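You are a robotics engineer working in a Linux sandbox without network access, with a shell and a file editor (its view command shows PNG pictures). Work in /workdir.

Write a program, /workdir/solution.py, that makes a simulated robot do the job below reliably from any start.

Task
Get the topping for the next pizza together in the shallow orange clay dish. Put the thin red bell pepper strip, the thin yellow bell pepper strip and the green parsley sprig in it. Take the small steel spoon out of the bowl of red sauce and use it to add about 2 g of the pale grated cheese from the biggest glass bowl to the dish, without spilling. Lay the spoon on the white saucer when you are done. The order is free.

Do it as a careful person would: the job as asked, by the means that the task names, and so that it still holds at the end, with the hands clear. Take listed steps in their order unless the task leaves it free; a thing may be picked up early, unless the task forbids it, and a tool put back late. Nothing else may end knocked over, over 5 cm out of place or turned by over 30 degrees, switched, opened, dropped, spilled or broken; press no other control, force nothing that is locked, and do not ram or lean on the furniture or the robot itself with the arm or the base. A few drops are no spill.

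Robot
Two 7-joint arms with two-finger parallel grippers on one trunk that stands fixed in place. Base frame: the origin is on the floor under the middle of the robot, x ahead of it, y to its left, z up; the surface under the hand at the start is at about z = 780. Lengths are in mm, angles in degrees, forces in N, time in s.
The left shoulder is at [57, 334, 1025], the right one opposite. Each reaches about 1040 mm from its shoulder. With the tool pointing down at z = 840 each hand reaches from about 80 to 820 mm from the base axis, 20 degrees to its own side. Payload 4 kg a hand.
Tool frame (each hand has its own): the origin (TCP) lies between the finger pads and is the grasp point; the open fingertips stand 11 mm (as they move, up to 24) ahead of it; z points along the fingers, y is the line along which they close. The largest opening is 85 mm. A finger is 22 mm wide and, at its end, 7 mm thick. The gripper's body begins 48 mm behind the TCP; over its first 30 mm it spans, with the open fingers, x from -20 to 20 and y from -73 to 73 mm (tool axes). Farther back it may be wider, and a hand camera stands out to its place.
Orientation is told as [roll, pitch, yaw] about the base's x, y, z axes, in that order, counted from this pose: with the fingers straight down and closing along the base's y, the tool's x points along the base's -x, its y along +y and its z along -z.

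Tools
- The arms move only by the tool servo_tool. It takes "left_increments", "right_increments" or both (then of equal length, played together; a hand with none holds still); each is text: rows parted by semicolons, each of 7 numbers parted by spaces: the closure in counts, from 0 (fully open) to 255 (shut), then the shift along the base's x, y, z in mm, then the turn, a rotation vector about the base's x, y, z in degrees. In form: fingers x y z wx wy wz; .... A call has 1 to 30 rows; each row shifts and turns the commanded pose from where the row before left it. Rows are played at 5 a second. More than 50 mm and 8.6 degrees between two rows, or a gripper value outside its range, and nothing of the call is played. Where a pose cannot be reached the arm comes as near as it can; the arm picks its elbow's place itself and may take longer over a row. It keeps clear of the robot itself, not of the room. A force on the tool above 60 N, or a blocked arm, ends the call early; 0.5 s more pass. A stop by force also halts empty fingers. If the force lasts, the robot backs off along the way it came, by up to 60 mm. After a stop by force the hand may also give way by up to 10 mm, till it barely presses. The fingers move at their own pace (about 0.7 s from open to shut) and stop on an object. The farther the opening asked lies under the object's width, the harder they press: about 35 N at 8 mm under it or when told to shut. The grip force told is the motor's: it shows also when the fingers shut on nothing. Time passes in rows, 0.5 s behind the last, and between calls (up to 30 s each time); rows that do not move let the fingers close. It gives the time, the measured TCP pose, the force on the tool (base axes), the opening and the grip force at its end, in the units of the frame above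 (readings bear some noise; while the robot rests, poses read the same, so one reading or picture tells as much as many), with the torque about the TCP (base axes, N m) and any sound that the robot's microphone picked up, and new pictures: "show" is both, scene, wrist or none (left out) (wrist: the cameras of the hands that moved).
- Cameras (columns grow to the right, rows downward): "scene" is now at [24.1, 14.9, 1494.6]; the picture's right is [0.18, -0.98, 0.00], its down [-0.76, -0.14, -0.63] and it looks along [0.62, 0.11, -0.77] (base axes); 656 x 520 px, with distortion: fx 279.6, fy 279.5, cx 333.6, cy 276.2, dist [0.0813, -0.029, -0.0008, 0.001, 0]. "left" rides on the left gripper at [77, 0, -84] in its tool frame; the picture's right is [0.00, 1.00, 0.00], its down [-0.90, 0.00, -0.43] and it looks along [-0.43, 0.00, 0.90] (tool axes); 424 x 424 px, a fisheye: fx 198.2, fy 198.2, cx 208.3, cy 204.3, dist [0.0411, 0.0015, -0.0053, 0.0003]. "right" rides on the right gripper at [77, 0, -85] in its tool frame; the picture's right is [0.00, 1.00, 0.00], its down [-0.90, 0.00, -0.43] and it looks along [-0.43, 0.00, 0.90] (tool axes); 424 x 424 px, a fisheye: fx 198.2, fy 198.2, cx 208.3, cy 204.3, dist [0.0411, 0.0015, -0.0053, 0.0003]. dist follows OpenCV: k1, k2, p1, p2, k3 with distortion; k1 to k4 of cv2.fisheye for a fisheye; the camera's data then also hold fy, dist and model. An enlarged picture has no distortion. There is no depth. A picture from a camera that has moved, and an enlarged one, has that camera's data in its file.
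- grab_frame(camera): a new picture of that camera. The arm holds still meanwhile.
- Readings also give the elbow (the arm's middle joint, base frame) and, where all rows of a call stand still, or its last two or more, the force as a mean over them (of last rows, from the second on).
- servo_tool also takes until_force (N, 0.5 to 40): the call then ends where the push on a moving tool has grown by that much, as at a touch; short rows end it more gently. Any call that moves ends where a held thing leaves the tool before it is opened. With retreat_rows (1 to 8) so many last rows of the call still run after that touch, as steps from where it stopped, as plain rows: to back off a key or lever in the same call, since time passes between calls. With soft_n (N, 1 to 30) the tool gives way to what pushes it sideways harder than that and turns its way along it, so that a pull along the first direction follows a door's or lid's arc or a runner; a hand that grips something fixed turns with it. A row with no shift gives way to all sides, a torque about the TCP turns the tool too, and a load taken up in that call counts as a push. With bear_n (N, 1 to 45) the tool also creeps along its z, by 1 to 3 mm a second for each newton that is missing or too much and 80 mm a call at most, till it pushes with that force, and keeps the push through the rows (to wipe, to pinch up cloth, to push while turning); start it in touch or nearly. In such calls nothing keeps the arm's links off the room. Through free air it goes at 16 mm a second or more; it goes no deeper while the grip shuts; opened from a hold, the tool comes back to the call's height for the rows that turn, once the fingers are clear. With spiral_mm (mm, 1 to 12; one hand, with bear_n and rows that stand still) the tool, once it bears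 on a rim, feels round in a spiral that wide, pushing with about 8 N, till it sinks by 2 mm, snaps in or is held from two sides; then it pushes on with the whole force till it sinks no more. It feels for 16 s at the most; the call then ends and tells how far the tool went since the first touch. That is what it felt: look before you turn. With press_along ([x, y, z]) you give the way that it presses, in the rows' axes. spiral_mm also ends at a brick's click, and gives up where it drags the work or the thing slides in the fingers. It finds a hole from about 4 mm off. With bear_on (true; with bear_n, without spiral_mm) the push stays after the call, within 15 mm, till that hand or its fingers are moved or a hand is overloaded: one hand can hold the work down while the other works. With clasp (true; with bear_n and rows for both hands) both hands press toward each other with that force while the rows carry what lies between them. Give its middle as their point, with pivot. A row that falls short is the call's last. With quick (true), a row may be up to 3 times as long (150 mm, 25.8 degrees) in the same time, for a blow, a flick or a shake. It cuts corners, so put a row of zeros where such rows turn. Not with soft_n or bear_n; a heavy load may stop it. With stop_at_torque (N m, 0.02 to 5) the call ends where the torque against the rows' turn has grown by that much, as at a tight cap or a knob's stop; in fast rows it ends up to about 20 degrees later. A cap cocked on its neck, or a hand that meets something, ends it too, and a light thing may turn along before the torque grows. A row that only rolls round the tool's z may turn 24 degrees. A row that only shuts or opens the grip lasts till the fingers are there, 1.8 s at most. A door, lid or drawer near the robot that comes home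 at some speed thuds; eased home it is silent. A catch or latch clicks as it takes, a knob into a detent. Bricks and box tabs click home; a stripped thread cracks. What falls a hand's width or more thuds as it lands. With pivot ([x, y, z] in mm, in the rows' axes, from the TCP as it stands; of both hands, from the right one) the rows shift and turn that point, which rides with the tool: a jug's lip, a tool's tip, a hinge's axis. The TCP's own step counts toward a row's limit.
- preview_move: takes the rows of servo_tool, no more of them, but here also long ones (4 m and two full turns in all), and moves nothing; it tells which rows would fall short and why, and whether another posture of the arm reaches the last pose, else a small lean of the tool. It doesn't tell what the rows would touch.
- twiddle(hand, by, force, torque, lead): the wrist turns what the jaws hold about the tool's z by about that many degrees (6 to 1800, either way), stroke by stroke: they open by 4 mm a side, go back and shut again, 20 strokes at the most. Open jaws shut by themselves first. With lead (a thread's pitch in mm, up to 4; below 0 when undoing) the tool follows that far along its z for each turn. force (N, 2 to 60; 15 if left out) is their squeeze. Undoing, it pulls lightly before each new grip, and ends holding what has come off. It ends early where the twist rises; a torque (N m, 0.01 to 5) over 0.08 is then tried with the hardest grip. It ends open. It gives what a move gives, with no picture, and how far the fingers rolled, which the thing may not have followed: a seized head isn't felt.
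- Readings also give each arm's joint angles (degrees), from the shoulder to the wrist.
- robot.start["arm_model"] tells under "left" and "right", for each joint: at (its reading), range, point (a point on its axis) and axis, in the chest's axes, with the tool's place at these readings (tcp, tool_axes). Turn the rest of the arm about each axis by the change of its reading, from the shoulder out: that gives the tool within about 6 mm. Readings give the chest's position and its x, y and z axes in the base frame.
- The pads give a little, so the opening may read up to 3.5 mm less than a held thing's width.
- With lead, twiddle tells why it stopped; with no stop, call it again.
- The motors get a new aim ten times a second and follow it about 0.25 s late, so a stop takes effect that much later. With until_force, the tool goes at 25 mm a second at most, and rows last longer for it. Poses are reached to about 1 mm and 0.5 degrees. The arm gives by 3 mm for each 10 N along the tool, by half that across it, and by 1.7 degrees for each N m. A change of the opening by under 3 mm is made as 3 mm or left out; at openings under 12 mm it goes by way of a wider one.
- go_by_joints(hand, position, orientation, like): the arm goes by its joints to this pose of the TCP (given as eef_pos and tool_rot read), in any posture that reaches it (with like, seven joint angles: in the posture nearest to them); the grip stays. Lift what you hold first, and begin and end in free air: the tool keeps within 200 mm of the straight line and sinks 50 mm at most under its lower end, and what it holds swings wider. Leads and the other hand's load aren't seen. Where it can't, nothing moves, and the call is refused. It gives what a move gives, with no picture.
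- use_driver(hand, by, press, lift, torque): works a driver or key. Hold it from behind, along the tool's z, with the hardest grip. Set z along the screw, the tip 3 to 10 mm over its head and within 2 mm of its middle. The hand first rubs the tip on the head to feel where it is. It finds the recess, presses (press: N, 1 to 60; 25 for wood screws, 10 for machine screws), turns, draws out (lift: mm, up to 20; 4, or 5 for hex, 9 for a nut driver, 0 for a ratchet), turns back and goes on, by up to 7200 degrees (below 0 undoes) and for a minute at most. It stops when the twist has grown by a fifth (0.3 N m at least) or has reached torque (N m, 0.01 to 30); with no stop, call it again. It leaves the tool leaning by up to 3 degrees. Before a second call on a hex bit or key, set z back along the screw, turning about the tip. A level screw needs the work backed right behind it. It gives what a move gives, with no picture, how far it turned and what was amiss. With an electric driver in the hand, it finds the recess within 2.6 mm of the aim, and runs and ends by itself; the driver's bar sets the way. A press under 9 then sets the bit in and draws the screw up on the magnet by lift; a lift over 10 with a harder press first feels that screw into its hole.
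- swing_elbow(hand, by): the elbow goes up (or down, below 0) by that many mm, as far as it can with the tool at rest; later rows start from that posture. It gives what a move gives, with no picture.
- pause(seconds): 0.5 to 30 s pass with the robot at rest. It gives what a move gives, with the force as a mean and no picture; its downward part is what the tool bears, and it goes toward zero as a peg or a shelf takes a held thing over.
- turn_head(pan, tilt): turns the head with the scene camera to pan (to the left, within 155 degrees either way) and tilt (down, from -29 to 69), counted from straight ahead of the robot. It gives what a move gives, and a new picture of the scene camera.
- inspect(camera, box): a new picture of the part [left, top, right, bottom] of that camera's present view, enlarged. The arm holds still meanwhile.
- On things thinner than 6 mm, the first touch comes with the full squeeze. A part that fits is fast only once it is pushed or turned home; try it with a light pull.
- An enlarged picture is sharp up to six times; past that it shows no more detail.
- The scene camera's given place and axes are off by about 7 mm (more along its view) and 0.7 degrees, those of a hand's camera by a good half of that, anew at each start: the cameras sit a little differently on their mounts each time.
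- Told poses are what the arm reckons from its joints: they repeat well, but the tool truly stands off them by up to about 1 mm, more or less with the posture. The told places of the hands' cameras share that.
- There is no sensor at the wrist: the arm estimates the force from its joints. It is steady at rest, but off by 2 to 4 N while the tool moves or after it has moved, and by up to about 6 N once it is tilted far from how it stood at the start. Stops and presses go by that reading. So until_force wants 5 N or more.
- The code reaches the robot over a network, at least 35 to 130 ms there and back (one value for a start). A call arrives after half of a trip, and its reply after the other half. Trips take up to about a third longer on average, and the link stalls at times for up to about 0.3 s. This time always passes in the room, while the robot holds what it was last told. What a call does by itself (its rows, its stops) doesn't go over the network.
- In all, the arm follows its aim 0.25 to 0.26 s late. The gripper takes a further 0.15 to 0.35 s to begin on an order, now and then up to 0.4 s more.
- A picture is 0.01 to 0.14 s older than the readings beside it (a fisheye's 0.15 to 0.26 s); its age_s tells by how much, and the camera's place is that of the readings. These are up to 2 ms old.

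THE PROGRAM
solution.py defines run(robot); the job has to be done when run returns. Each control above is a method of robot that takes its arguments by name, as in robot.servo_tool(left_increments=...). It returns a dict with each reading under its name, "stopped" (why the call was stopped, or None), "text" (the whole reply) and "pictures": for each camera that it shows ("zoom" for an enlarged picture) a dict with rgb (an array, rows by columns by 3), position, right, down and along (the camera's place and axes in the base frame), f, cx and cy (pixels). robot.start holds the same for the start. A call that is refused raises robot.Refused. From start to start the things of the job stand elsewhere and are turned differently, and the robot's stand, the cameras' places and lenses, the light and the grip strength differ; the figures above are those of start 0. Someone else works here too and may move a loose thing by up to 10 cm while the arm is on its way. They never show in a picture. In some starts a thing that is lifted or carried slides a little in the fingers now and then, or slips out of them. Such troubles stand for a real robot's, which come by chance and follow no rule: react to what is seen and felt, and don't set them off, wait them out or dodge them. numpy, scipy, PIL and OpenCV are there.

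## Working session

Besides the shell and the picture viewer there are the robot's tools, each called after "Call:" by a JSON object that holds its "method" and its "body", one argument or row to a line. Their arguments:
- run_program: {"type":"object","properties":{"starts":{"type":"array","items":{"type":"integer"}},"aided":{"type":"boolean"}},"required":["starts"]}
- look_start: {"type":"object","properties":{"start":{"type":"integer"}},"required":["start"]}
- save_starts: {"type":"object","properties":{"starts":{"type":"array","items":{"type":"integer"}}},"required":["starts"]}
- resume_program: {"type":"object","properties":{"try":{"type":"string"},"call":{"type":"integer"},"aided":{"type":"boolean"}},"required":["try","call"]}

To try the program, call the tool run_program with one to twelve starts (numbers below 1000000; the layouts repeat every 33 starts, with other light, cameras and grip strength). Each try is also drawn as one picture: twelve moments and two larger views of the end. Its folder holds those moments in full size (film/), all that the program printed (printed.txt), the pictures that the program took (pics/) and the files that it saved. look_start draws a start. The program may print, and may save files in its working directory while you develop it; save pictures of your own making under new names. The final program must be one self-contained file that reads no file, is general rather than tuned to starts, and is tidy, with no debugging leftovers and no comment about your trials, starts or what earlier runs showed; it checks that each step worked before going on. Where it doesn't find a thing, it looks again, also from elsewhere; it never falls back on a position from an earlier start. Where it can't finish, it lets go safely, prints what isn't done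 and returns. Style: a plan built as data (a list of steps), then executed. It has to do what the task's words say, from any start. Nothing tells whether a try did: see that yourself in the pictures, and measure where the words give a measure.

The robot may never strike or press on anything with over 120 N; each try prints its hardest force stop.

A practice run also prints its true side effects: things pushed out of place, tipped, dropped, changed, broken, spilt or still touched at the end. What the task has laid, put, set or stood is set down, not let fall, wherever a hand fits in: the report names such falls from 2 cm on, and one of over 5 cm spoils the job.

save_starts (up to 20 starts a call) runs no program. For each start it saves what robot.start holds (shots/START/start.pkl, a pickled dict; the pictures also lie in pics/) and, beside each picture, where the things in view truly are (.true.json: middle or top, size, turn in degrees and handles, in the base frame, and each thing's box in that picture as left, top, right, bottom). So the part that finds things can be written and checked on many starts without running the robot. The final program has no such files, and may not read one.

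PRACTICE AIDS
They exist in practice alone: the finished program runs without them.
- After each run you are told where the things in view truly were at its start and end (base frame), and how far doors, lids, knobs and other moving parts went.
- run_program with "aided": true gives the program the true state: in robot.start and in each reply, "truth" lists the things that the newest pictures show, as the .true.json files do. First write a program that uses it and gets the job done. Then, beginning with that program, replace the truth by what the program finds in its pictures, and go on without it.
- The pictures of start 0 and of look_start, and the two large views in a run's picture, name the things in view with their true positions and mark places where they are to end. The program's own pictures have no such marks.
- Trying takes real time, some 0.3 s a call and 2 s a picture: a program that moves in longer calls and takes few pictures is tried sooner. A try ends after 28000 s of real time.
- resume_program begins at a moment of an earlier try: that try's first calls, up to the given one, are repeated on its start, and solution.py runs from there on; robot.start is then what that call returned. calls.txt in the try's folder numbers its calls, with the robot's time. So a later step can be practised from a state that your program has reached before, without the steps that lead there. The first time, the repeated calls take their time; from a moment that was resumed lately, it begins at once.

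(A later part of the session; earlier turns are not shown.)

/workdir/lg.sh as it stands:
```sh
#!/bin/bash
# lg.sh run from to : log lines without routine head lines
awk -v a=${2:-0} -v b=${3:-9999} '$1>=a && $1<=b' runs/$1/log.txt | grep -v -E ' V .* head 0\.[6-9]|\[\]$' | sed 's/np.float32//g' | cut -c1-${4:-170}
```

```bash
cd /workdir && for r in runs/02[567]*; do echo $r $(sed -n '/== put the parsley/,$p' $r/log.txt | grep -E 'grip|stopped|hand \[| G ' | sed 's/np.float32//g' | awk '{if($2=="grip")print "G"$4"="$6"/"$7"N z"$9; else if($2=="stopped:") print "stop@"$5; else if($2=="G") print "az"$5; else print "["$9 $10 $11"]"}'); done; ./lg.sh 027_start4 35 85 150;  ./lg.sh 027_start4 185 262 150
```

```text
runs/025_start0 az-112 [-141,[-0.1,0.4])]] az-141 [-137,[-1.5,1.0])]] G14=16.0/4.2N z803.9 G28=28.0/0.1N z818.0
runs/025_start1 az171 [-148,[-3.9,-1.5])]] az32 [-169,[-1.2,0.0])]] stop@row G14=15.6/3.3N z804.1 G28=28.1/0.0N z817.2
runs/026_start10 az151 [154,[1.0,1.2])]] az154 [153,[-0.7,0.5])]] stop@row G14=15.2/2.4N z804.5 G28=27.5/0.0N z816.8
runs/026_start2 az-146 [46,[1.5,-2.5])]] az-134 [52,[0.8,-2.2])]] G14=16.0/5.8N z805.0 G28=28.0/0.2N z818.1
runs/026_start3 az108 [110,[0.2,-1.5])]] az110 [106,[0.1,-3.0])]] stop@row G14=15.7/5.0N z804.6 G28=28.0/0.1N z817.5
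runs/026_start4
runs/026_start6 az65 [79,[-0.8,0.0])]] az79 [70,[-1.2,0.6])]] stop@row G14=16.1/3.9N z804.3 G28=28.3/0.0N z817.4
runs/026_start9 az-90 [91,[-1.1,-1.4])]] az-89 [91,[-0.5,-1.7])]] G14=15.3/4.4N z804.8 G28=27.5/0.1N z817.4
runs/027_start11 az132 [118,[-4.1,0.4])]] az118 [116,[-3.9,0.8])]] stop@row G14=14.3/2.0N z804.0 G28=27.9/0.1N z816.4
runs/027_start12 az161 [162,[-2.0,-2.9])]] az162 [164,[-2.4,-1.9])]] stop@row G14=13.3/0.4N z804.4 G11=12.9/7.7N z804.5 G28=27.9/0.0N z816.6
runs/027_start17 az131 [152,[-1.1,-0.1])]] az122 [144,[-1.3,0.6])]] G14=17.2/5.5N z804.3 G28=28.4/0.1N z817.7
runs/027_start4 az-9 [62,[-0.3,-0.3])]] az62 [-157,[0.4,0.4])]] stop@row G14=14.0/0.0N z805.5 G11=13.2/4.9N z805.6 G28=27.6/0.1N z816.8
runs/027_start42 az-91 [89,[0.1,-1.0])]] az-91 [91,[-0.6,-1.4])]] G14=15.6/2.9N z804.5 G28=27.7/0.1N z817.3
runs/027_start5 az-40 [160,[3.9,0.4])]] az-20 [170,[4.2,0.5])]] G14=15.6/3.5N z804.0 G28=28.0/0.0N z817.3
runs/027_start7 az116 [167,[-1.8,-1.6])]] az107 [162,[-1.8,-1.2])]] G14=17.7/14.9N z804.2 G28=28.5/0.0N z817.2
runs/027_start8 az-158 [-150,[-1.9,-1.4])]] az-150 [-143,[-2.2,-1.9])]] stop@row stop@row G14=22.3/1.7N z804.3 az-135 [60,[-1.6,-2.0])]] az-120 [62,[-1.3,-2.9])]] G14=14.8/1.0N z804.4 G11=13.9/15.2N z804.5 G28=27.5/0.1N z817.3
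  37.4 == calibrate the left hand's camera
  42.5 V clay dish hand 0.74 err [0.0, 0.0] at [640.0, -140.0]
  43.6 CAM [2.1, -1.0, -7.7]
  45.3 V clay dish hand 0.81 err [0.0, 0.0] at [640.0, -140.0]
  52.3 == take the spoon out of the sauce
  52.3 H head 0.8 -54 err [-0.3, -2.6, 0.1] at [541.5, -291.8, 830.0]
  58.5 H hand 0.86 -56 err [-0.9, 1.1, 0.1] at [544.1, -289.1, 830.0]
  60.2 H hand 0.89 -56 err [-0.1, -0.5, 0.1] at [543.2, -290.8, 830.0]
  65.4 grip left 0 -> 2.8 27.8 z 838.2
  70.3 stopped: stopped in row 1 (left hand): the held thing left the tool; the commanded pose is now the measured one
  70.3 SETBACK the left arm was stopped in row 1 (left hand): the held thing left the tool; the commanded pose is now the measured one
  78.8 V sauce bowl head 0.58 err [6.0, -10.0] at [586.0, -351.0]
  78.8 V sauce bowl head 0.58 err [6.0, -10.0] at [586.0, -351.0]
  78.8 H head 0.78 -36 err [1.7, -0.8, 0.1] at [532.8, -305.7, 830.0]
 189.3 COUNT 14
 189.3 == lay the spoon on the saucer
 192.1 V saucer hand 0.94 err [0.0, 2.0] at [535.0, 319.0]
 199.8 grip left 14 -> 14.0 0.0 z 822.9
 209.9 JOINTS left [-59.  19. -42.  88.  13.  78. 135.] [-60.  19. -43.  89.  13.  78. 135.]
 209.9 SPOON SHOWS True
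 209.9 == put the red pepper strip in the dish
 211.0 M red pepper strip head [(0.31, [381.7, 458.2], 66, [-58.3, 502.2]), (0.27, [316.8, 500.0], 58, [-123.2, 544.0])]
 211.0 M red pepper strip head [(0.98, [440.5, -44.7], 68, [0.5, -0.7])]
 211.0 G left az -112 room 52 clear 72
 217.7 M red pepper strip hand [(1.0, [439.9, -43.5], 67, [-0.1, 0.5])]
 217.7 G left az -113 room 52 clear 72
 218.9 M red pepper strip hand [(0.99, [440.5, -45.8], 66, [0.5, -1.8])]
 226.1 grip left 3.5 -> 5.2 31.0 z 804.2
 226.1 WAY [[441, -46, 823], [640, -130, 823], [664, -140, 823]]
 231.1 SETBACK the left arm fell short of its aim
 235.7 grip left 16 -> 15.6 0.1 z 809.2
 237.6 SETBACK the left arm fell short of its aim
 238.8 SETBACK the left arm fell short of its aim
 239.9 SETBACK the left arm fell short of its aim
 241.2 SETBACK the left arm fell short of its aim
 242.3 SETBACK the left arm fell short of its aim
 243.2 SETBACK the left arm fell short of its aim
 244.2 SETBACK the left arm fell short of its aim
 252.4 JOINTS left [-58.  19. -42.  89.  13.  78. 135.] [-60.  19. -43.  89.  13.  78. 135.]
 252.4 == put the yellow pepper strip in the dish
 253.7 M yellow pepper strip head [((0.58), [665.4, 95.7], 120, [1.4, 2.7])]
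 253.7 G left az -60 room 50 clear 0
 259.4 M yellow pepper strip hand [(0.94, [664.4, 92.7], 116, [0.4, -0.3])]
 259.4 G left az -64 room 49 clear 0
 260.8 M yellow pepper strip hand [(0.9, [664.0, 92.4], 116, [0.0, -0.6])]
```

```bash
cd /workdir && ./lg.sh 027_start12 252 275 260; tail -22 runs/027_start12/calls.txt | tr '\n' ';'; ./lg.sh 027_start8 280 302 300
```

```text
 256.0 M parsley sprig hand [(0.96, [424.0, -240.9], 162, [-2.0, -2.9])]
 256.0 G right az 162 room 27 clear 27
 257.2 M parsley sprig hand [(0.96, [423.6, -239.9], 164, [-2.4, -1.9])]
 265.1 stopped: stopped in row 1 (right hand): the held thing left the tool; the commanded pose is now the measured one
 265.1 grip right 14 -> 13.3 0.4 z 804.4
 267.2 grip right 11 -> 12.9 7.7 z 804.5
 267.2 WAY [[424, -240, 823], [490, -190, 823], [530, -160, 823]]
 274.4 V clay dish hand 0.86 err [2.0, -1.0] at [542.0, -141.0]
184 257.2 s servo_tool;185 257.3 s grab_frame;186 258.1 s servo_tool;187 259.9 s servo_tool;188 262.0 s servo_tool;189 264.2 s servo_tool;190 265.1 s servo_tool;191 266.3 s servo_tool;192 267.2 s servo_tool;193 268.8 s servo_tool;194 274.4 s servo_tool;195 274.5 s grab_frame;196 275.4 s servo_tool;197 277.0 s servo_tool;198 278.2 s servo_tool;199 279.1 s servo_tool;200 280.7 s servo_tool;201 282.1 s servo_tool;202 285.7 s servo_tool;203 287.8 s go_by_joints;204 287.9 s grab_frame;205 288.0 s inspect; 280.9 M parsley sprig hand [(0.96, [360.8, -54.9], -143, [-2.2, -1.9])]
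 286.1 stopped: stopped in row 9 (left hand): the force on the tool changed by as much as was asked; the commanded pose now li
 289.1 stopped: stopped in row 2 (left hand): the held thing left the tool; the commanded pose is now the measured one
 289.1 grip left 14 -> 22.3 1.7 z 804.3
 289.1 WAY [[361, -54, 823], [401, -90, 823], [484, -165, 823]]
 290.7 SETBACK it did not come along
 300.1 M parsley sprig head [(0.75, [363.5, -54.8], 45, [-0.5, -1.8])]
 300.1 G left az -135 room 48 clear 27
```

```bash
cd /workdir && ls && wc -l dev/*.py && cat dev/p1_core.py
```

```text
__pycache__
build.sh
cv.py
dev
dmont.py
ed.py
last.sh
lg.sh
mont.py
pics
runs
shots
solution.py
start0
summ.py
tri.py
   67 dev/base.py
   22 dev/e1.py
   10 dev/e10.py
   11 dev/e11.py
   24 dev/e12.py
   26 dev/e13.py
   52 dev/e14.py
   29 dev/e15.py
   16 dev/e16.py
   18 dev/e17.py
   38 dev/e18.py
  107 dev/e19.py
   23 dev/e2.py
   18 dev/e3.py
   14 dev/e4.py
   12 dev/e5.py
   16 dev/e6.py
   31 dev/e7.py
   25 dev/e8.py
   13 dev/e9.py
   43 dev/kin.py
  236 dev/p1_core.py
  147 dev/p2_find.py
   89 dev/p2_spoon.py
   49 dev/p2_view.py
  515 dev/p3_job.py
   45 dev/vload.py
   40 dev/x_common.py
   16 dev/x_face.py
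   61 dev/x_log.py
 1813 total
"""Gathers a pizza topping in the clay dish: 2 g of cheese by spoon, two pepper strips and parsley.

Lengths are in mm, angles in degrees, places in the robot's base frame.
"""
import math
from contextlib import suppress
from dataclasses import dataclass

import cv2
import numpy as np
from scipy.spatial.transform import Rotation

UP = np.array([0.0, 0.0, 1.0])
FINGERS_DOWN = np.diag([-1.0, 1.0, -1.0])
ELBOW_OUT = np.array([-20.0, 25.0, -60.0, 85.0, 22.0, 85.0, 140.0])


class Setback(Exception):
    """A step did not go as it should; it may be tried again."""


# ---------------------------------------------------------------- geometry

def heading(azimuth):
    return np.array([math.cos(math.radians(azimuth)), math.sin(math.radians(azimuth)), 0.0])


def bearing(vector):
    return math.degrees(math.atan2(vector[1], vector[0]))


def at_height(place, z):
    return np.array([place[0], place[1], z], float)


def turn_by(vector):
    return Rotation.from_rotvec(vector, degrees=True).as_matrix()


def turn_between(first, second):
    return Rotation.from_matrix(second @ first.T).as_rotvec(degrees=True)


def tool_axes(azimuth, lean=0.0, roll=0.0):
    """The camera's side faces the azimuth, the fingers lean that way, and roll about themselves."""
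    return turn_by(UP * (azimuth + 180)) @ turn_by([0, lean, 0]) @ FINGERS_DOWN @ turn_by(UP * roll)


@dataclass
class Pose:
    position: np.ndarray
    axes: np.ndarray

    @classmethod
    def placing(cls, point, target, axes):
        """The pose with these axes that brings a point of the tool frame to the target."""
        return cls(np.asarray(target, float) - axes @ point, axes)

    def to_base(self, point):
        return self.position + np.asarray(point) @ self.axes.T

    def to_tool(self, point):
        return (np.asarray(point) - self.position) @ self.axes

    def shifted(self, shift):
        return Pose(self.position + shift, self.axes)

    def at_height(self, z):
        return Pose(at_height(self.position, z), self.axes)


# ---------------------------------------------------------------- arms

class Linkage:
    """Foretells an arm's joint angles: the servo moves the joints as little as it can."""

    def __init__(self, start, side):
        model, chest = start["arm_model"][side], np.array(start["chest position"])
        axes = np.array(start["chest axes"])
        self.angles, self.limits = np.array(model["at"]), np.array(model["range"])
        self.points = chest + np.array(model["point"]) @ axes
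        self.hinges = np.array(model["axis"]) @ axes
        self.tool = Pose(chest + np.array(model["tcp"]) @ axes, (np.array(model["tool_axes"]) @ axes).T)
        self.home = self._chain(ELBOW_OUT)[0]

    def _chain(self, joints):
        turn, shift, hinges, points = np.eye(3), np.zeros(3), [], []
        turns = turn_by(self.hinges * (joints - self.angles)[:, None])
        for hinge, point, own in zip(self.hinges, self.points, turns):
            hinges.append(turn @ hinge)
            points.append(turn @ point + shift)
            shift, turn = shift + turn @ (point - own @ point), turn @ own
        return Pose(turn @ self.tool.position + shift, turn @ self.tool.axes), np.array(hinges), np.array(points)

    def follow(self, joints, poses):
        """The joints at the last pose, and the least room to a limit or a straight wrist on the way."""
        joints, room = np.array(joints, float), math.inf
        for pose in poses:
            for _ in range(5):
                tool, hinges, points = self._chain(joints)
                miss = np.r_[(pose.position - tool.position) / 1000, np.radians(turn_between(tool.axes, pose.axes))]
                if np.linalg.norm(miss) < 0.002:
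                    break
                rates = np.vstack([np.cross(hinges, tool.position - points).T / 1000, hinges.T])
                joints += np.degrees(rates.T @ np.linalg.solve(rates @ rates.T + 1e-4 * np.eye(6), miss))
            else:
                return joints, -90.0
            room = min(room, np.min(joints - self.limits[:, 0]), np.min(self.limits[:, 1] - joints),
                       joints[5], (points[3, 2] - 900) / 4)
        return joints, room


class Link:
    """Passes calls to the robot and keeps the newest readings."""

    def __init__(self, robot):
        self.robot, self.readings = robot, robot.start

    def call(self, control, **arguments):
        try:
            reply = getattr(self.robot, control)(**arguments)
        except self.robot.Refused as refusal:
            raise Setback(f"{control} was refused: {refusal}") from None
        if "left_eef_pos" in reply:
            self.readings = reply
        return reply


class Arm:
    def __init__(self, link, side):
        self.link, self.side = link, side
        self.sign = 1 if side == "left" else -1
        self.linkage = Linkage(link.robot.start, side)
        self.closure = 0

    def _reading(self, name):
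        return self.link.readings[f"{self.side}_{name}"]

    @property
    def pose(self):
        turn = Rotation.from_euler("xyz", self._reading("tool_rot"), degrees=True).as_matrix()
        return Pose(np.array(self._reading("eef_pos"), float), turn @ FINGERS_DOWN)

    @property
    def joints(self):
        return np.array(self._reading("joint angles"))

    @property
    def width(self):
        return self._reading("grip_width")

    @property
    def holds(self):
        return self._reading("grip_force") > 1 and self.width > 0.8

    def _swing_and_yaw(self, axes):
        """Splits an orientation; the yaw is counted within the range that this wrist can turn through."""
        turn = axes @ FINGERS_DOWN
        _, _, z, w = Rotation.from_matrix(turn).as_quat()
        middle = 115 * self.sign
        yaw = (2 * math.degrees(math.atan2(z, w)) - middle + 180) % 360 - 180 + middle
        return np.r_[turn_between(turn_by(UP * yaw), turn)[:2], yaw]

    def _between(self, first, poses, step, turn, pivot=np.zeros(3)):
        """Poses in even steps, with the pivot (tool frame) on straight lines."""
        steps = []
        for pose in poses:
            here, there = first.to_base(pivot), pose.to_base(pivot)
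            angles, change = self._swing_and_yaw(first.axes), self._swing_and_yaw(pose.axes)
            change -= angles
            count = max(1, math.ceil(np.linalg.norm(there - here) / step), math.ceil(np.linalg.norm(change) / turn))
            for share in np.arange(1, count + 1) / count:
                x, y, yaw = angles + share * change
                axes = turn_by([x, y, 0]) @ turn_by(UP * yaw) @ FINGERS_DOWN
                steps.append(Pose.placing(pivot, here + share * (there - here), axes))
            first = pose
        return steps

    def posture(self, pose):
        """The joints at this pose with the elbow up and out."""
        yaw = self._swing_and_yaw(pose.axes)[2]
        upright = Pose(pose.position - 310 * (pose.axes[:, 2] + UP), turn_by(UP * yaw) @ FINGERS_DOWN)
        return self.linkage.follow(ELBOW_OUT, self._between(self.linkage.home, [upright, pose], 40, 10))[0]

    def room(self, poses):
        """How far from its limits the arm stays through these poses."""
        steps = poses[:1] + self._between(poses[0], poses[1:], 40, 10)
        return self.linkage.follow(self.posture(poses[0]), steps)[1]

    def play(self, rows, **options):
        """Plays rows of shift and turn; tells why they were stopped, or None."""
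        for first in range(0, len(rows), 30):
            text = "; ".join(f"{self.closure} " + " ".join(f"{value:.3f}" for value in row)
                             for row in rows[first:first + 30])
            stopped = self.link.call("servo_tool", **{f"{self.side}_increments": text}, **options)["stopped"]
            if stopped:
                return stopped
        return None

    def _rows(self, poses, step, turn, pivot):
        steps = [self.pose] + self._between(self.pose, poses, step, turn, pivot)
        return [np.r_[second.position - first.position, turn_between(first.axes, second.axes)]
                for first, second in zip(steps, steps[1:])]

    def move(self, *poses, step=35.0, turn=7.0, pivot=np.zeros(3), **options):
        """Goes through the poses, by at most so many mm and degrees a row."""
        stopped = self.play(self._rows(poses, step, turn, pivot), **options)
        if stopped:
            raise Setback(f"the {self.side} arm was {stopped}")
        if (np.linalg.norm(self.pose.position - poses[-1].position) > 5
                or np.linalg.norm(turn_between(self.pose.axes, poses[-1].axes)) > 3):
            raise Setback(f"the {self.side} arm fell short of its aim")

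    def feel(self, pose, step=1.5, force=6.0):
        """Creeps toward the pose; tells whether something was touched."""
        return self.play(self._rows([pose], step, 2.0, np.zeros(3)), until_force=force) is not None

    def shift(self, shift):
        self.play([np.r_[shift, 0, 0, 0]])

    def set_opening(self, width):
        """The fingers go to this opening with the next move."""
        self.closure = round(255 * (1 - width / 85))

    def grip(self, width):
        self.set_opening(width)
        self.play(np.zeros((1, 6)))
        self.play(np.zeros((2, 6)))

    def settle_at(self, pose):
        """Takes this pose with the elbow up and out; the hand has to be well clear of everything."""
        posture = self.posture(pose)
        if np.abs(posture - self.joints).max() > 20:
            orientation = Rotation.from_matrix(pose.axes @ FINGERS_DOWN).as_euler("xyz", degrees=True)
            self.link.call("go_by_joints", hand=self.side, position=pose.position.tolist(),
                           orientation=orientation.tolist(), like=posture.tolist())
```

```bash
cd /workdir && cat dev/p3_job.py
```

```text
# ---------------------------------------------------------------- the workplace

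TABLE = 780.0
FINGERTIP = np.array([0.0, 0.0, 24.2])


def distance(first, second):
    return np.linalg.norm((np.asarray(first) - second)[..., :2], axis=-1)


class Workplace:
    """The arms, the cameras and the vessels on the table."""

    def __init__(self, robot):
        self.link = Link(robot)
        self.arms = self.left, self.right = Arm(self.link, "left"), Arm(self.link, "right")
        self.vessels = self.dish, self.saucer, self.cheese, self.sauce = make_vessels()
        self.camera_shifts = {camera: np.zeros(3) for camera in ("scene", "left", "right")}
        self.overview = None

    def _take(self, control, arm, **arguments):
        camera = arm.side if arm else "scene"
        picture, = self.link.call(control, camera=camera, **arguments)["pictures"].values()
        shift = self.camera_shifts[camera]
        return View(picture, arm.pose.axes @ shift if arm else shift)

    def view(self, arm=None):
        """A new picture from this arm's camera, or else from the head's."""
        return self._take("grab_frame", arm)

    def closeup(self, point, radius, arm=None):
        view = self.view(arm) if arm else self.overview
        size = np.array(view.picture["rgb"].shape[1::-1])
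        half = view.picture["f"] * radius / np.linalg.norm(point - view.camera.position) * size / size[1]
        box = np.clip(view.project(point) + np.outer([-1, 1], half), 0, size)
        return self._take("inspect", arm, box=box.astype(int).ravel().tolist())

    def park(self, arm):
        """Draws the hand back and takes it out of the head's sight of the table."""
        pose = arm.pose
        rest = Pose(np.array([420.0, 520.0 * arm.sign, 1050.0]), pose.axes if arm.holds else tool_axes(-120 * arm.sign))
        if pose.position[2] < 950:
            clear = pose if arm.holds else pose.shifted(-40 * pose.axes[:, 2])
            arm.move(clear, clear.at_height(960))
        if np.linalg.norm(pose.position - rest.position) > 10:
            with suppress(Setback):
                arm.move(rest)
        if not arm.holds:
            arm.settle_at(rest)

    def park_both(self):
        for arm in self.arms:
            self.park(arm)

    def sweep(self):
        """Views of the table from the free hands, each with the point that it looks down on."""
        for arm in self.arms:
            for x, y in ((400, 380), (580, 380), (580, 120), (400, 120)):
                if not arm.holds:
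                    arm.set_opening(85)
                    arm.move(arm.pose.at_height(990), Pose(np.array([x, y * arm.sign, 990.0]), tool_axes(-90 * arm.sign)))
                    view = self.view(arm)
                    yield view, at_height(view.camera.position, TABLE)
            self.park(arm)

    def survey(self):
        """Finds all vessels; those that the head misses are sought with the hands' cameras."""
        self.park_both()
        self.link.call("turn_head", pan=0, tilt=55)
        self.overview = self.view()
        missing = [vessel for vessel in self.vessels if not vessel.spot(self.overview, np.array([560, 0]), 620)]
        if missing:
            for view, middle in self.sweep():
                missing = [vessel for vessel in missing if not vessel.spot(view, middle, 200)]
        if missing:
            raise Setback(f"the {missing[0].name} is not to be seen")

    def look_at(self, vessel, arm=None):
        """Finds a vessel near its last place; tells by how far that was off."""
        last = vessel.place
        if not (vessel.spot(self.view(arm), last, 130) or arm and vessel.spot(self.view(), last, 130)):
            raise Setback(f"the {vessel.name} is not where it was")
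        return distance(vessel.place, last)

    def approach(self, vessel, go, arm=None):
        """Goes to a vessel and looks at it from there; goes anew if it stands elsewhere by then."""
        for _ in range(4):
            go()
            if self.look_at(vessel, arm) < 15:
                return
        raise Setback(f"the {vessel.name} does not keep its place")

    def pointing_at(self, arm, point):
        """A pose with the fingertips at a point, as upright as the arm's reach allows."""
        azimuth = bearing(point - arm.linkage.points[1])
        for lean in (0, 8, 16, 24, 32):
            pose = Pose.placing(FINGERTIP, point + 11 * math.sin(math.radians(lean)) * UP, tool_axes(azimuth, lean))
            if arm.room([pose.at_height(950), pose]) > 12:
                break
        return pose

    def calibrate(self, arm):
        """Learns where the hand's camera sits, and by the dish how far the head's is off."""
        def hover():
            above = self.pointing_at(arm, at_height(self.dish.place, 900))
            arm.move(above.shifted(20 * UP), above)

        arm.set_opening(15)
        self.approach(self.dish, hover, arm)
        azimuth = bearing(self.dish.place - arm.linkage.points[1])
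        arm.move(self.pointing_at(arm, at_height(self.dish.place, 860) + 45 * heading(azimuth)))
        self.camera_shifts[arm.side] = np.zeros(3)
        shift = find_camera_shift(self.closeup(arm.pose.to_base(FINGERTIP_EDGE), 26, arm), arm.pose, arm.width)
        if shift is None:
            raise Setback("the fingertips do not show against the dish")
        self.camera_shifts[arm.side] = shift
        self.approach(self.dish, hover, arm)
        by_hand = self.dish.place
        self.park(arm)
        if self.look_at(self.dish) > 45:
            raise Setback("the cameras disagree about the dish")
        self.camera_shifts["scene"] += by_hand - self.dish.place
        self.survey()

    def look_into(self, vessel):
        """An enlarged picture of a vessel from the head."""
        self.look_at(vessel)
        return self.closeup(vessel.bottom, 100)


# ---------------------------------------------------------------- spoon and cheese

SHRED_GRAMS = 0.128
SHREDS_SLACK = 2
POUR_THROW = 15.0

HANDLE_GRIP = np.array([7.0, 0.0, 24.2])
HANDLE_OVERLAP = 18.0

# Paths of the spoon's bowl: distance past a vessel's middle, height over its floor, pitch and roll.
OVER_CHEESE = [(0, 102, 0, 0)]
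PEER_AT_CHEESE = [(-45, 67, 35, 35)]
DIP = [(-1, 40, 45, 0), (-1, 25, 45, 0)]
DIG = [(-1, 14, 45, 0), (5, 3, 42, 0), (13, 0, 35, 0)]
SCOOP = [(21, 1, 28, 0), (22, 10, 24, 0), (18, 21, 20, 0)]
RAISE = [(0, 29, 14, 0), (0, 45, 7, 0)]
SHAKE_OFF = [(5, 45, 7, 3), (-5, 45, 7, -3), (5, 45, 7, 3), (-5, 45, 7, -3), (0, 52, 6, 0)]
TIP_BACK = [(0, 50, 8, 0), (0, 25, 25, 30), (0, 22, 30, 80), (0, 50, 30, 60)]
OVER_DISH = [(0, 112, 0, 0)]
POUR = [(0, 63, 15, 10), (0, 43, 20, 20), (0, 33, 22, 30), (0, 27, 22, 45), (0, 27, 18, 80)]
LEAVE_DISH = [(0, 55, 25, 60), (0, 115, 10, 10)]
PEER_AT_SAUCER = [(-50, 106, 30, 45)]
LOWER = [(18, 56, 14, 45), (18, 19, 14, 45)]
LAY = [(18, 8, 14, 45)]


class Spoon:
    """Takes the spoon, doses the cheese with it and lays it down."""

    def __init__(self, work, arm):
        self.work, self.arm = work, arm
        self.loaded = False
        self.scoops = self.pours = 0
        self.extra_depth = self.seen_slide = 0.0

    @property
    def slide(self):
        """How far the spoon has slid out of the fingers: as last seen, or as felt by its thinning handle."""
        return min(16, max(self.seen_slide, (2.75 - self.arm.width) * 12))

    @property
    def bowl(self):
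        return SPOON_BOWL + self.slide * SPOON_IN_HAND[:, 0]

    def _poses(self, origin, azimuth, path):
        return [Pose.placing(self.bowl, origin + ahead * heading(azimuth) + height * UP,
                             spoon_axes(azimuth, pitch - 1, roll) @ SPOON_IN_HAND.T)
                for ahead, height, pitch, roll in path]

    def _follow(self, origin, azimuth, path, **pace):
        if not self.arm.holds:
            raise Setback("the spoon is not in the hand")
        self.arm.move(*self._poses(origin, azimuth, path), pivot=self.bowl, **pace)

    def _easiest_azimuth(self, origin, path):
        return max(range(-65, -14, 10), key=lambda azimuth: self.arm.room(self._poses(origin, azimuth, path)))

    def _close(self):
        self.arm.grip(0)
        self.seen_slide = 0.0
        if not (self.arm.holds and self.arm.width < 4):
            self.arm.grip(15)
            raise Setback("the fingers did not close on the flat of the handle")

    def take(self):
        work, arm = self.work, self.arm
        if arm.holds:
            return
        view = work.look_into(work.sauce)
        middle = at_height(work.sauce.place, HANDLE_END_HEIGHT)
        guesses = [Sighting(middle - HANDLE_END_RADIUS * heading(azimuth), azimuth, 0) for azimuth in range(-180, 180, 6)]
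        handle = find_handle(view, guesses, 12)
        arm.set_opening(15)
        for gap in (110, 45, 25):
            if handle.fit < 0.6:
                raise Setback("the spoon's handle is not to be seen")
            grasp = Pose.placing(HANDLE_GRIP, handle.place + HANDLE_OVERLAP * spoon_axes(handle.azimuth, HANDLE_PITCH)[:, 0],
                                 spoon_axes(handle.azimuth, HANDLE_PITCH, 45) @ SPOON_IN_HAND.T)
            before = grasp.shifted(-gap * grasp.axes[:, 2])
            if gap == 110:
                arm.move(before.at_height(960), before)
            else:
                arm.move(before, step=15)
            if gap > 25:
                guesses = [Sighting(handle.place, handle.azimuth + turn, 0) for turn in range(-8, 9, 2)]
                handle = find_handle(work.closeup(handle.place, 20 + gap * 0.65, arm), guesses, 20)
        if arm.feel(grasp, step=5, force=8):
            raise Setback("the fingers met something before the handle")
        self._close()
        self.loaded = False
        arm.move(grasp.shifted(30 * UP), step=5)
        work.link.call("pause", seconds=2)
        arm.move(grasp.shifted(70 * UP), step=10)
        if not arm.holds:
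            raise Setback("the spoon did not come along")

    def _renew_grip(self):
        """While the spoon's bowl rests in the cheese, takes the handle farther down again."""
        advance = (self.slide + 1) * self.arm.pose.axes @ SPOON_IN_HAND[:, 0]
        self.arm.grip(12)
        self.arm.move(self.arm.pose.shifted(advance), step=4)
        self._close()

    def _scoop(self, azimuth, wanted):
        """Takes up about so many shreds; tells how many it got."""
        work, cheese = self.work, self.work.cheese
        shown_at = self.arm.pose.to_base(self.bowl)
        empty = work.closeup(shown_at, 90)
        work.approach(cheese, lambda: self._follow(cheese.bottom, azimuth, PEER_AT_CHEESE), self.arm)
        self.seen_slide = measure_slide(work.closeup(self.arm.pose.to_base(self.bowl), 45, self.arm), self.arm.pose) or 0.0
        depth = np.clip(0.8 * wanted - 2.5 + self.extra_depth, -3, 7)
        spot = cheese.bottom - depth * UP + (0, 10, -10)[self.scoops % 3] * heading(azimuth + 90)
        self.scoops += 1
        self._follow(spot, azimuth, DIP)
        self.loaded = True
        self._follow(spot, azimuth, DIG, step=6, turn=3)
        if self.slide > 4:
            self._renew_grip()
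        self._follow(spot, azimuth, SCOOP, step=6, turn=3)
        self._follow(cheese.bottom, azimuth, RAISE, step=6, turn=3)
        self._follow(cheese.bottom, azimuth, SHAKE_OFF, step=12)
        self._follow(cheese.bottom, azimuth, OVER_CHEESE, step=12, turn=3)
        if distance(cheese.place, shown_at) > 20:
            return None
        self._follow(shown_at, azimuth, [(0, 0, 0, 0)], step=6)
        load = gauge_load(empty, work.closeup(shown_at, 90), shown_at)
        self.extra_depth += np.clip(0.35 * (wanted - load), -2, 1.5)
        return load

    def _pour(self):
        """Tips the load out low over the dish, each time at another spot."""
        dish = self.work.dish
        azimuth = self._easiest_azimuth(dish.bottom, OVER_DISH + POUR)
        aside = 22 * heading(137 * self.pours) - POUR_THROW * heading(azimuth - 55)
        self.work.approach(dish, lambda: self._follow(dish.bottom + aside, azimuth, OVER_DISH, step=15, turn=3))
        self._follow(dish.bottom + aside, azimuth, POUR, step=10, turn=5)
        self.loaded = False
        self.pours += 1
        self._follow(dish.bottom + aside, azimuth, LEAVE_DISH)

    def _tip_back(self):
        if self.loaded:
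            surface = self.work.cheese.bottom
            self._follow(surface, self._easiest_azimuth(surface, OVER_CHEESE + TIP_BACK), OVER_CHEESE + TIP_BACK, step=15, turn=6)
            self.loaded = False

    def add_cheese(self, grams):
        work, cheese = self.work, self.work.cheese
        self.take()
        for _ in range(14):
            self._tip_back()
            azimuth = self._easiest_azimuth(cheese.bottom, OVER_CHEESE + DIG + RAISE)
            self._follow(cheese.bottom, azimuth, OVER_CHEESE)
            missing = round(grams / SHRED_GRAMS) - count_shreds(work.look_into(work.dish), work.dish)
            if missing <= SHREDS_SLACK:
                return
            load = self._scoop(azimuth, min(missing, 8))
            if load and load <= missing + SHREDS_SLACK:
                self._pour()
        raise Setback("the right amount of cheese did not come together")

    def set_down(self):
        """Lowers the spoon at the saucer's place and lets it go."""
        arm, floor = self.arm, self.work.saucer.bottom
        if not arm.holds:
            return
        azimuth = self._easiest_azimuth(floor, PEER_AT_SAUCER + LAY)
        self._follow(floor, azimuth, PEER_AT_SAUCER + LOWER, step=20)
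        arm.feel(*self._poses(floor, azimuth, LAY))
        arm.grip(14)
        arm.move(arm.pose.shifted(-30 * arm.pose.axes[:, 2]), step=6)
        self.work.park(arm)

    def lay_on_saucer(self):
        work, saucer = self.work, self.work.saucer
        if self.arm.holds or not shows_spoon(work.look_into(saucer), saucer):
            self.take()
            self._tip_back()
            azimuth = self._easiest_azimuth(saucer.bottom, PEER_AT_SAUCER + LAY)
            work.approach(saucer, lambda: self._follow(saucer.bottom, azimuth, PEER_AT_SAUCER), self.arm)
            self.set_down()
            if not shows_spoon(work.look_into(saucer), saucer):
                raise Setback("the spoon does not show on the saucer")


# ---------------------------------------------------------------- pepper strips and parsley

CARRY_HEIGHT = 823.0
# Outline of one finger: half its breadth, its thickness beyond the pad's face, and the height over its tip.
FINGER_OUTLINE = ((11, 7, 0), (11, 10, 13), (11, 13, 26), (14, 20, 38), (18, 36, 53), (18, 50, 70))
LINE_OF_SIGHT = (35, 0, -28)


class Gatherer:
    """Brings one small thing from the table to the dish."""

    def __init__(self, work, morsel, spot_bearing):
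        self.work, self.morsel = work, morsel
        self.aside = 24 * heading(spot_bearing)
        self.lifted = False

    def _candidates(self):
        """What may be the thing: first as the head sees it, then from the hands."""
        work = self.work
        tiles = [np.array([520, y, TABLE]) for y in (330, 0, -330)]
        seen = [sighting for tile in tiles for sighting in self.morsel.find(work.closeup(tile, 225), tile, 230)]
        yield from self._likely(seen)[:3]
        for view, middle in work.sweep():
            yield from self._likely(self.morsel.find(view, middle, 180))[:1]

    def _likely(self, sightings):
        """The good ones among the sightings, the best first; sauce and spoon don't count."""
        return sorted((sighting for sighting in sightings if sighting.fit > 0.4
                       and min(distance(sighting.place, [self.work.sauce.place, self.work.saucer.place])) > 60),
                      key=lambda sighting: -sighting.fit)

    def _clearance(self, grasp):
        """The least gap between a vessel and the fingers or the camera's sight of the thing."""
        points = grasp.to_base([LINE_OF_SIGHT] + [
            FINGERTIP + (x, side * (self.morsel.opening / 2 + thickness), -height)
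            for breadth, thickness, height in FINGER_OUTLINE for side in (1, -1) for x in (-breadth, 0, breadth)])
        return min(np.maximum(distance(points, vessel.place) - vessel.radius, points[:, 2] - vessel.rim).min()
                   for vessel in self.work.vessels)

    def _best_grasp(self, sighting, arms):
        """The arm and pose that close across the thing with most room."""
        def merit(option):
            arm, grasp, twist = option
            return (min(arm.room([grasp.at_height(900), grasp]), 25) + 3 * min(self._clearance(grasp), 8)
                    - abs(twist) * (1 - self.morsel.width / self.morsel.length) * 0.4
                    - np.linalg.norm(turn_between(arm.pose.axes, grasp.axes)) / 60)

        twists = (0, 15, -15, 30, -30) if self.morsel.length > 2 * self.morsel.width else range(-90, 90, 30)
        return max(((arm, Pose.placing(FINGERTIP, sighting.place, tool_axes(sighting.azimuth + twist + flip)), twist)
                    for arm in arms for twist in twists for flip in (0, 180)), key=merit)[:2]

    def _hover(self, sighting):
        """Comes down over a candidate, looking again on the way; gives the arm and its grasp, or None."""
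        arm, grasp = self._best_grasp(sighting, self.work.arms)
        for other in self.work.arms:
            if other is not arm:
                self.work.park(other)
        arm.set_opening(self.morsel.opening)
        close = False
        for _ in range(5):
            if close:
                arm.move(grasp.at_height(875), grasp.at_height(845))
            else:
                arm.move(arm.pose.at_height(max(arm.pose.position[2], 900)), grasp.at_height(900), grasp.at_height(875))
            seen = self._likely(self.morsel.find(self.work.view(arm), sighting.place, 130))
            if not seen:
                break
            moved, sighting = distance(seen[0].place, sighting.place), seen[0]
            if close and moved < 8:
                return arm, Pose.placing(FINGERTIP, sighting.place, grasp.axes)
            close = moved < 25 and not close
            grasp = self._best_grasp(sighting, [arm])[1]
        self.work.park(arm)
        return None

    def _pick_up(self, arm, grasp):
        arm.move(grasp.at_height(840))
        if arm.feel(grasp.shifted(9 * UP), step=5, force=8):
            raise Setback("the fingers met something above the table")
        if arm.feel(grasp.shifted(-3 * UP)):
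            arm.shift(0.7 * UP)
        for width in self.morsel.grips:
            arm.grip(width)
            if arm.holds:
                return
        arm.grip(self.morsel.opening)
        raise Setback("the fingers closed on nothing")

    def _way(self, start, goal):
        """A low way with one bend that keeps over the table and off the bowls and the saucer."""
        low, high = sorted((start[0], goal[0]))
        bends = np.mgrid[min(low, 400):high + 1:10, -460:461:10, CARRY_HEIGHT:CARRY_HEIGHT + 1].reshape(3, -1).T
        shares = np.linspace(0, 1, 40)[:, None, None]
        ways = np.concatenate([end + shares * (bends - end) for end in (start, goal)])
        gaps = np.min([distance(ways, vessel.place) - vessel.radius
                       for vessel in self.work.vessels if vessel is not self.work.dish], axis=(0, 1))
        best = np.argmin(distance(bends, start) + distance(bends, goal) + 30 * np.maximum(0, 40 - gaps))
        height = CARRY_HEIGHT if gaps[best] > 22 else self.work.cheese.rim + 12
        return [at_height(point, height) for point in (start, bends[best], goal)]

    def _carry(self, arm):
        start, bend, goal = self._way(arm.pose.to_base(FINGERTIP), self.work.dish.place + self.aside)
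        axes = arm.pose.axes
        arm.move(Pose.placing(FINGERTIP, start, axes), step=10)
        if not arm.holds:
            raise Setback("it did not come along")
        arm.move(Pose.placing(FINGERTIP, bend, axes), self.work.pointing_at(arm, goal), step=25, pivot=FINGERTIP)

    def _set_down(self, arm, pose):
        arm.feel(pose, step=4)
        arm.grip(self.morsel.opening - 4)
        arm.move(arm.pose.at_height(880), step=15)

    def _shows_in_dish(self):
        dish = self.work.dish
        view = self.work.look_into(dish)
        return (any(sighting.fit > 0.35 and distance(sighting.place, dish.place) < dish.radius - 15
                    for sighting in self.morsel.find(view, dish.bottom, dish.radius))
                or self.morsel.mirrors_clay and shows_dark_strip(view, dish))

    def gather(self):
        work, dish = self.work, self.work.dish
        work.survey()
        if self.lifted and self._shows_in_dish():
            return
        arm, grasp = next(filter(None, map(self._hover, self._candidates())), (None, None))
        if arm is None:
            raise Setback("it is not to be seen")
        if distance(grasp.position, dish.place) < dish.radius - 15:
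            work.park(arm)
            return
        self._pick_up(arm, grasp)
        self.lifted = True
        try:
            work.approach(dish, lambda: self._carry(arm), arm)
            pose = work.pointing_at(arm, dish.bottom + self.aside + 8 * UP)
            arm.move(pose.shifted(20 * UP), step=15)
        except Setback:
            if arm.holds:
                self._set_down(arm, arm.pose.at_height(grasp.position[2] + 3))
            raise
        self._set_down(arm, pose)
        work.park(arm)
        if not self._shows_in_dish():
            raise Setback("it does not show in the dish")


# ---------------------------------------------------------------- the plan

@dataclass
class Step:
    """An action checks its own outcome and raises a Setback if that is amiss."""
    task: str
    action: callable
    tries: int = 4
    vital: bool = False
    give_up: callable = None


def make_plan(work, spoon):
    gatherers = [Gatherer(work, morsel, 120 * index) for index, morsel in enumerate(make_morsels())]
    return [
        Step("find the vessels", work.survey, vital=True),
        Step("calibrate the right hand's camera", lambda: work.calibrate(work.right), vital=True),
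        Step("calibrate the left hand's camera", lambda: work.calibrate(work.left), vital=True),
        Step("take the spoon out of the sauce", spoon.take),
        Step("add about 2 g of cheese to the dish", lambda: spoon.add_cheese(grams=2)),
        Step("lay the spoon on the saucer", spoon.lay_on_saucer, give_up=spoon.set_down),
        *(Step(f"put the {gatherer.morsel.name} in the dish", gatherer.gather, tries=7) for gatherer in gatherers),
    ]


def carry_out(step, work):
    """Tries a step, after each setback from a fresh look at the table; tells whether it is done."""
    for attempt in range(step.tries):
        try:
            if attempt:
                work.survey()
            step.action()
            return True
        except Setback as setback:
            print(f"Setback in '{step.task}': {setback}")
    with suppress(Setback):
        if step.give_up:
            step.give_up()
        work.park_both()
    return False


def run(robot):
    work = Workplace(robot)
    spoon = Spoon(work, work.left)
    undone, stuck = [], False
    for step in make_plan(work, spoon):
        if stuck or not carry_out(step, work):
            undone.append(step.task)
            stuck = stuck or step.vital
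    print("Not done: " + "; ".join(undone) if undone else "The topping is in the dish and the spoon on the saucer.")
```

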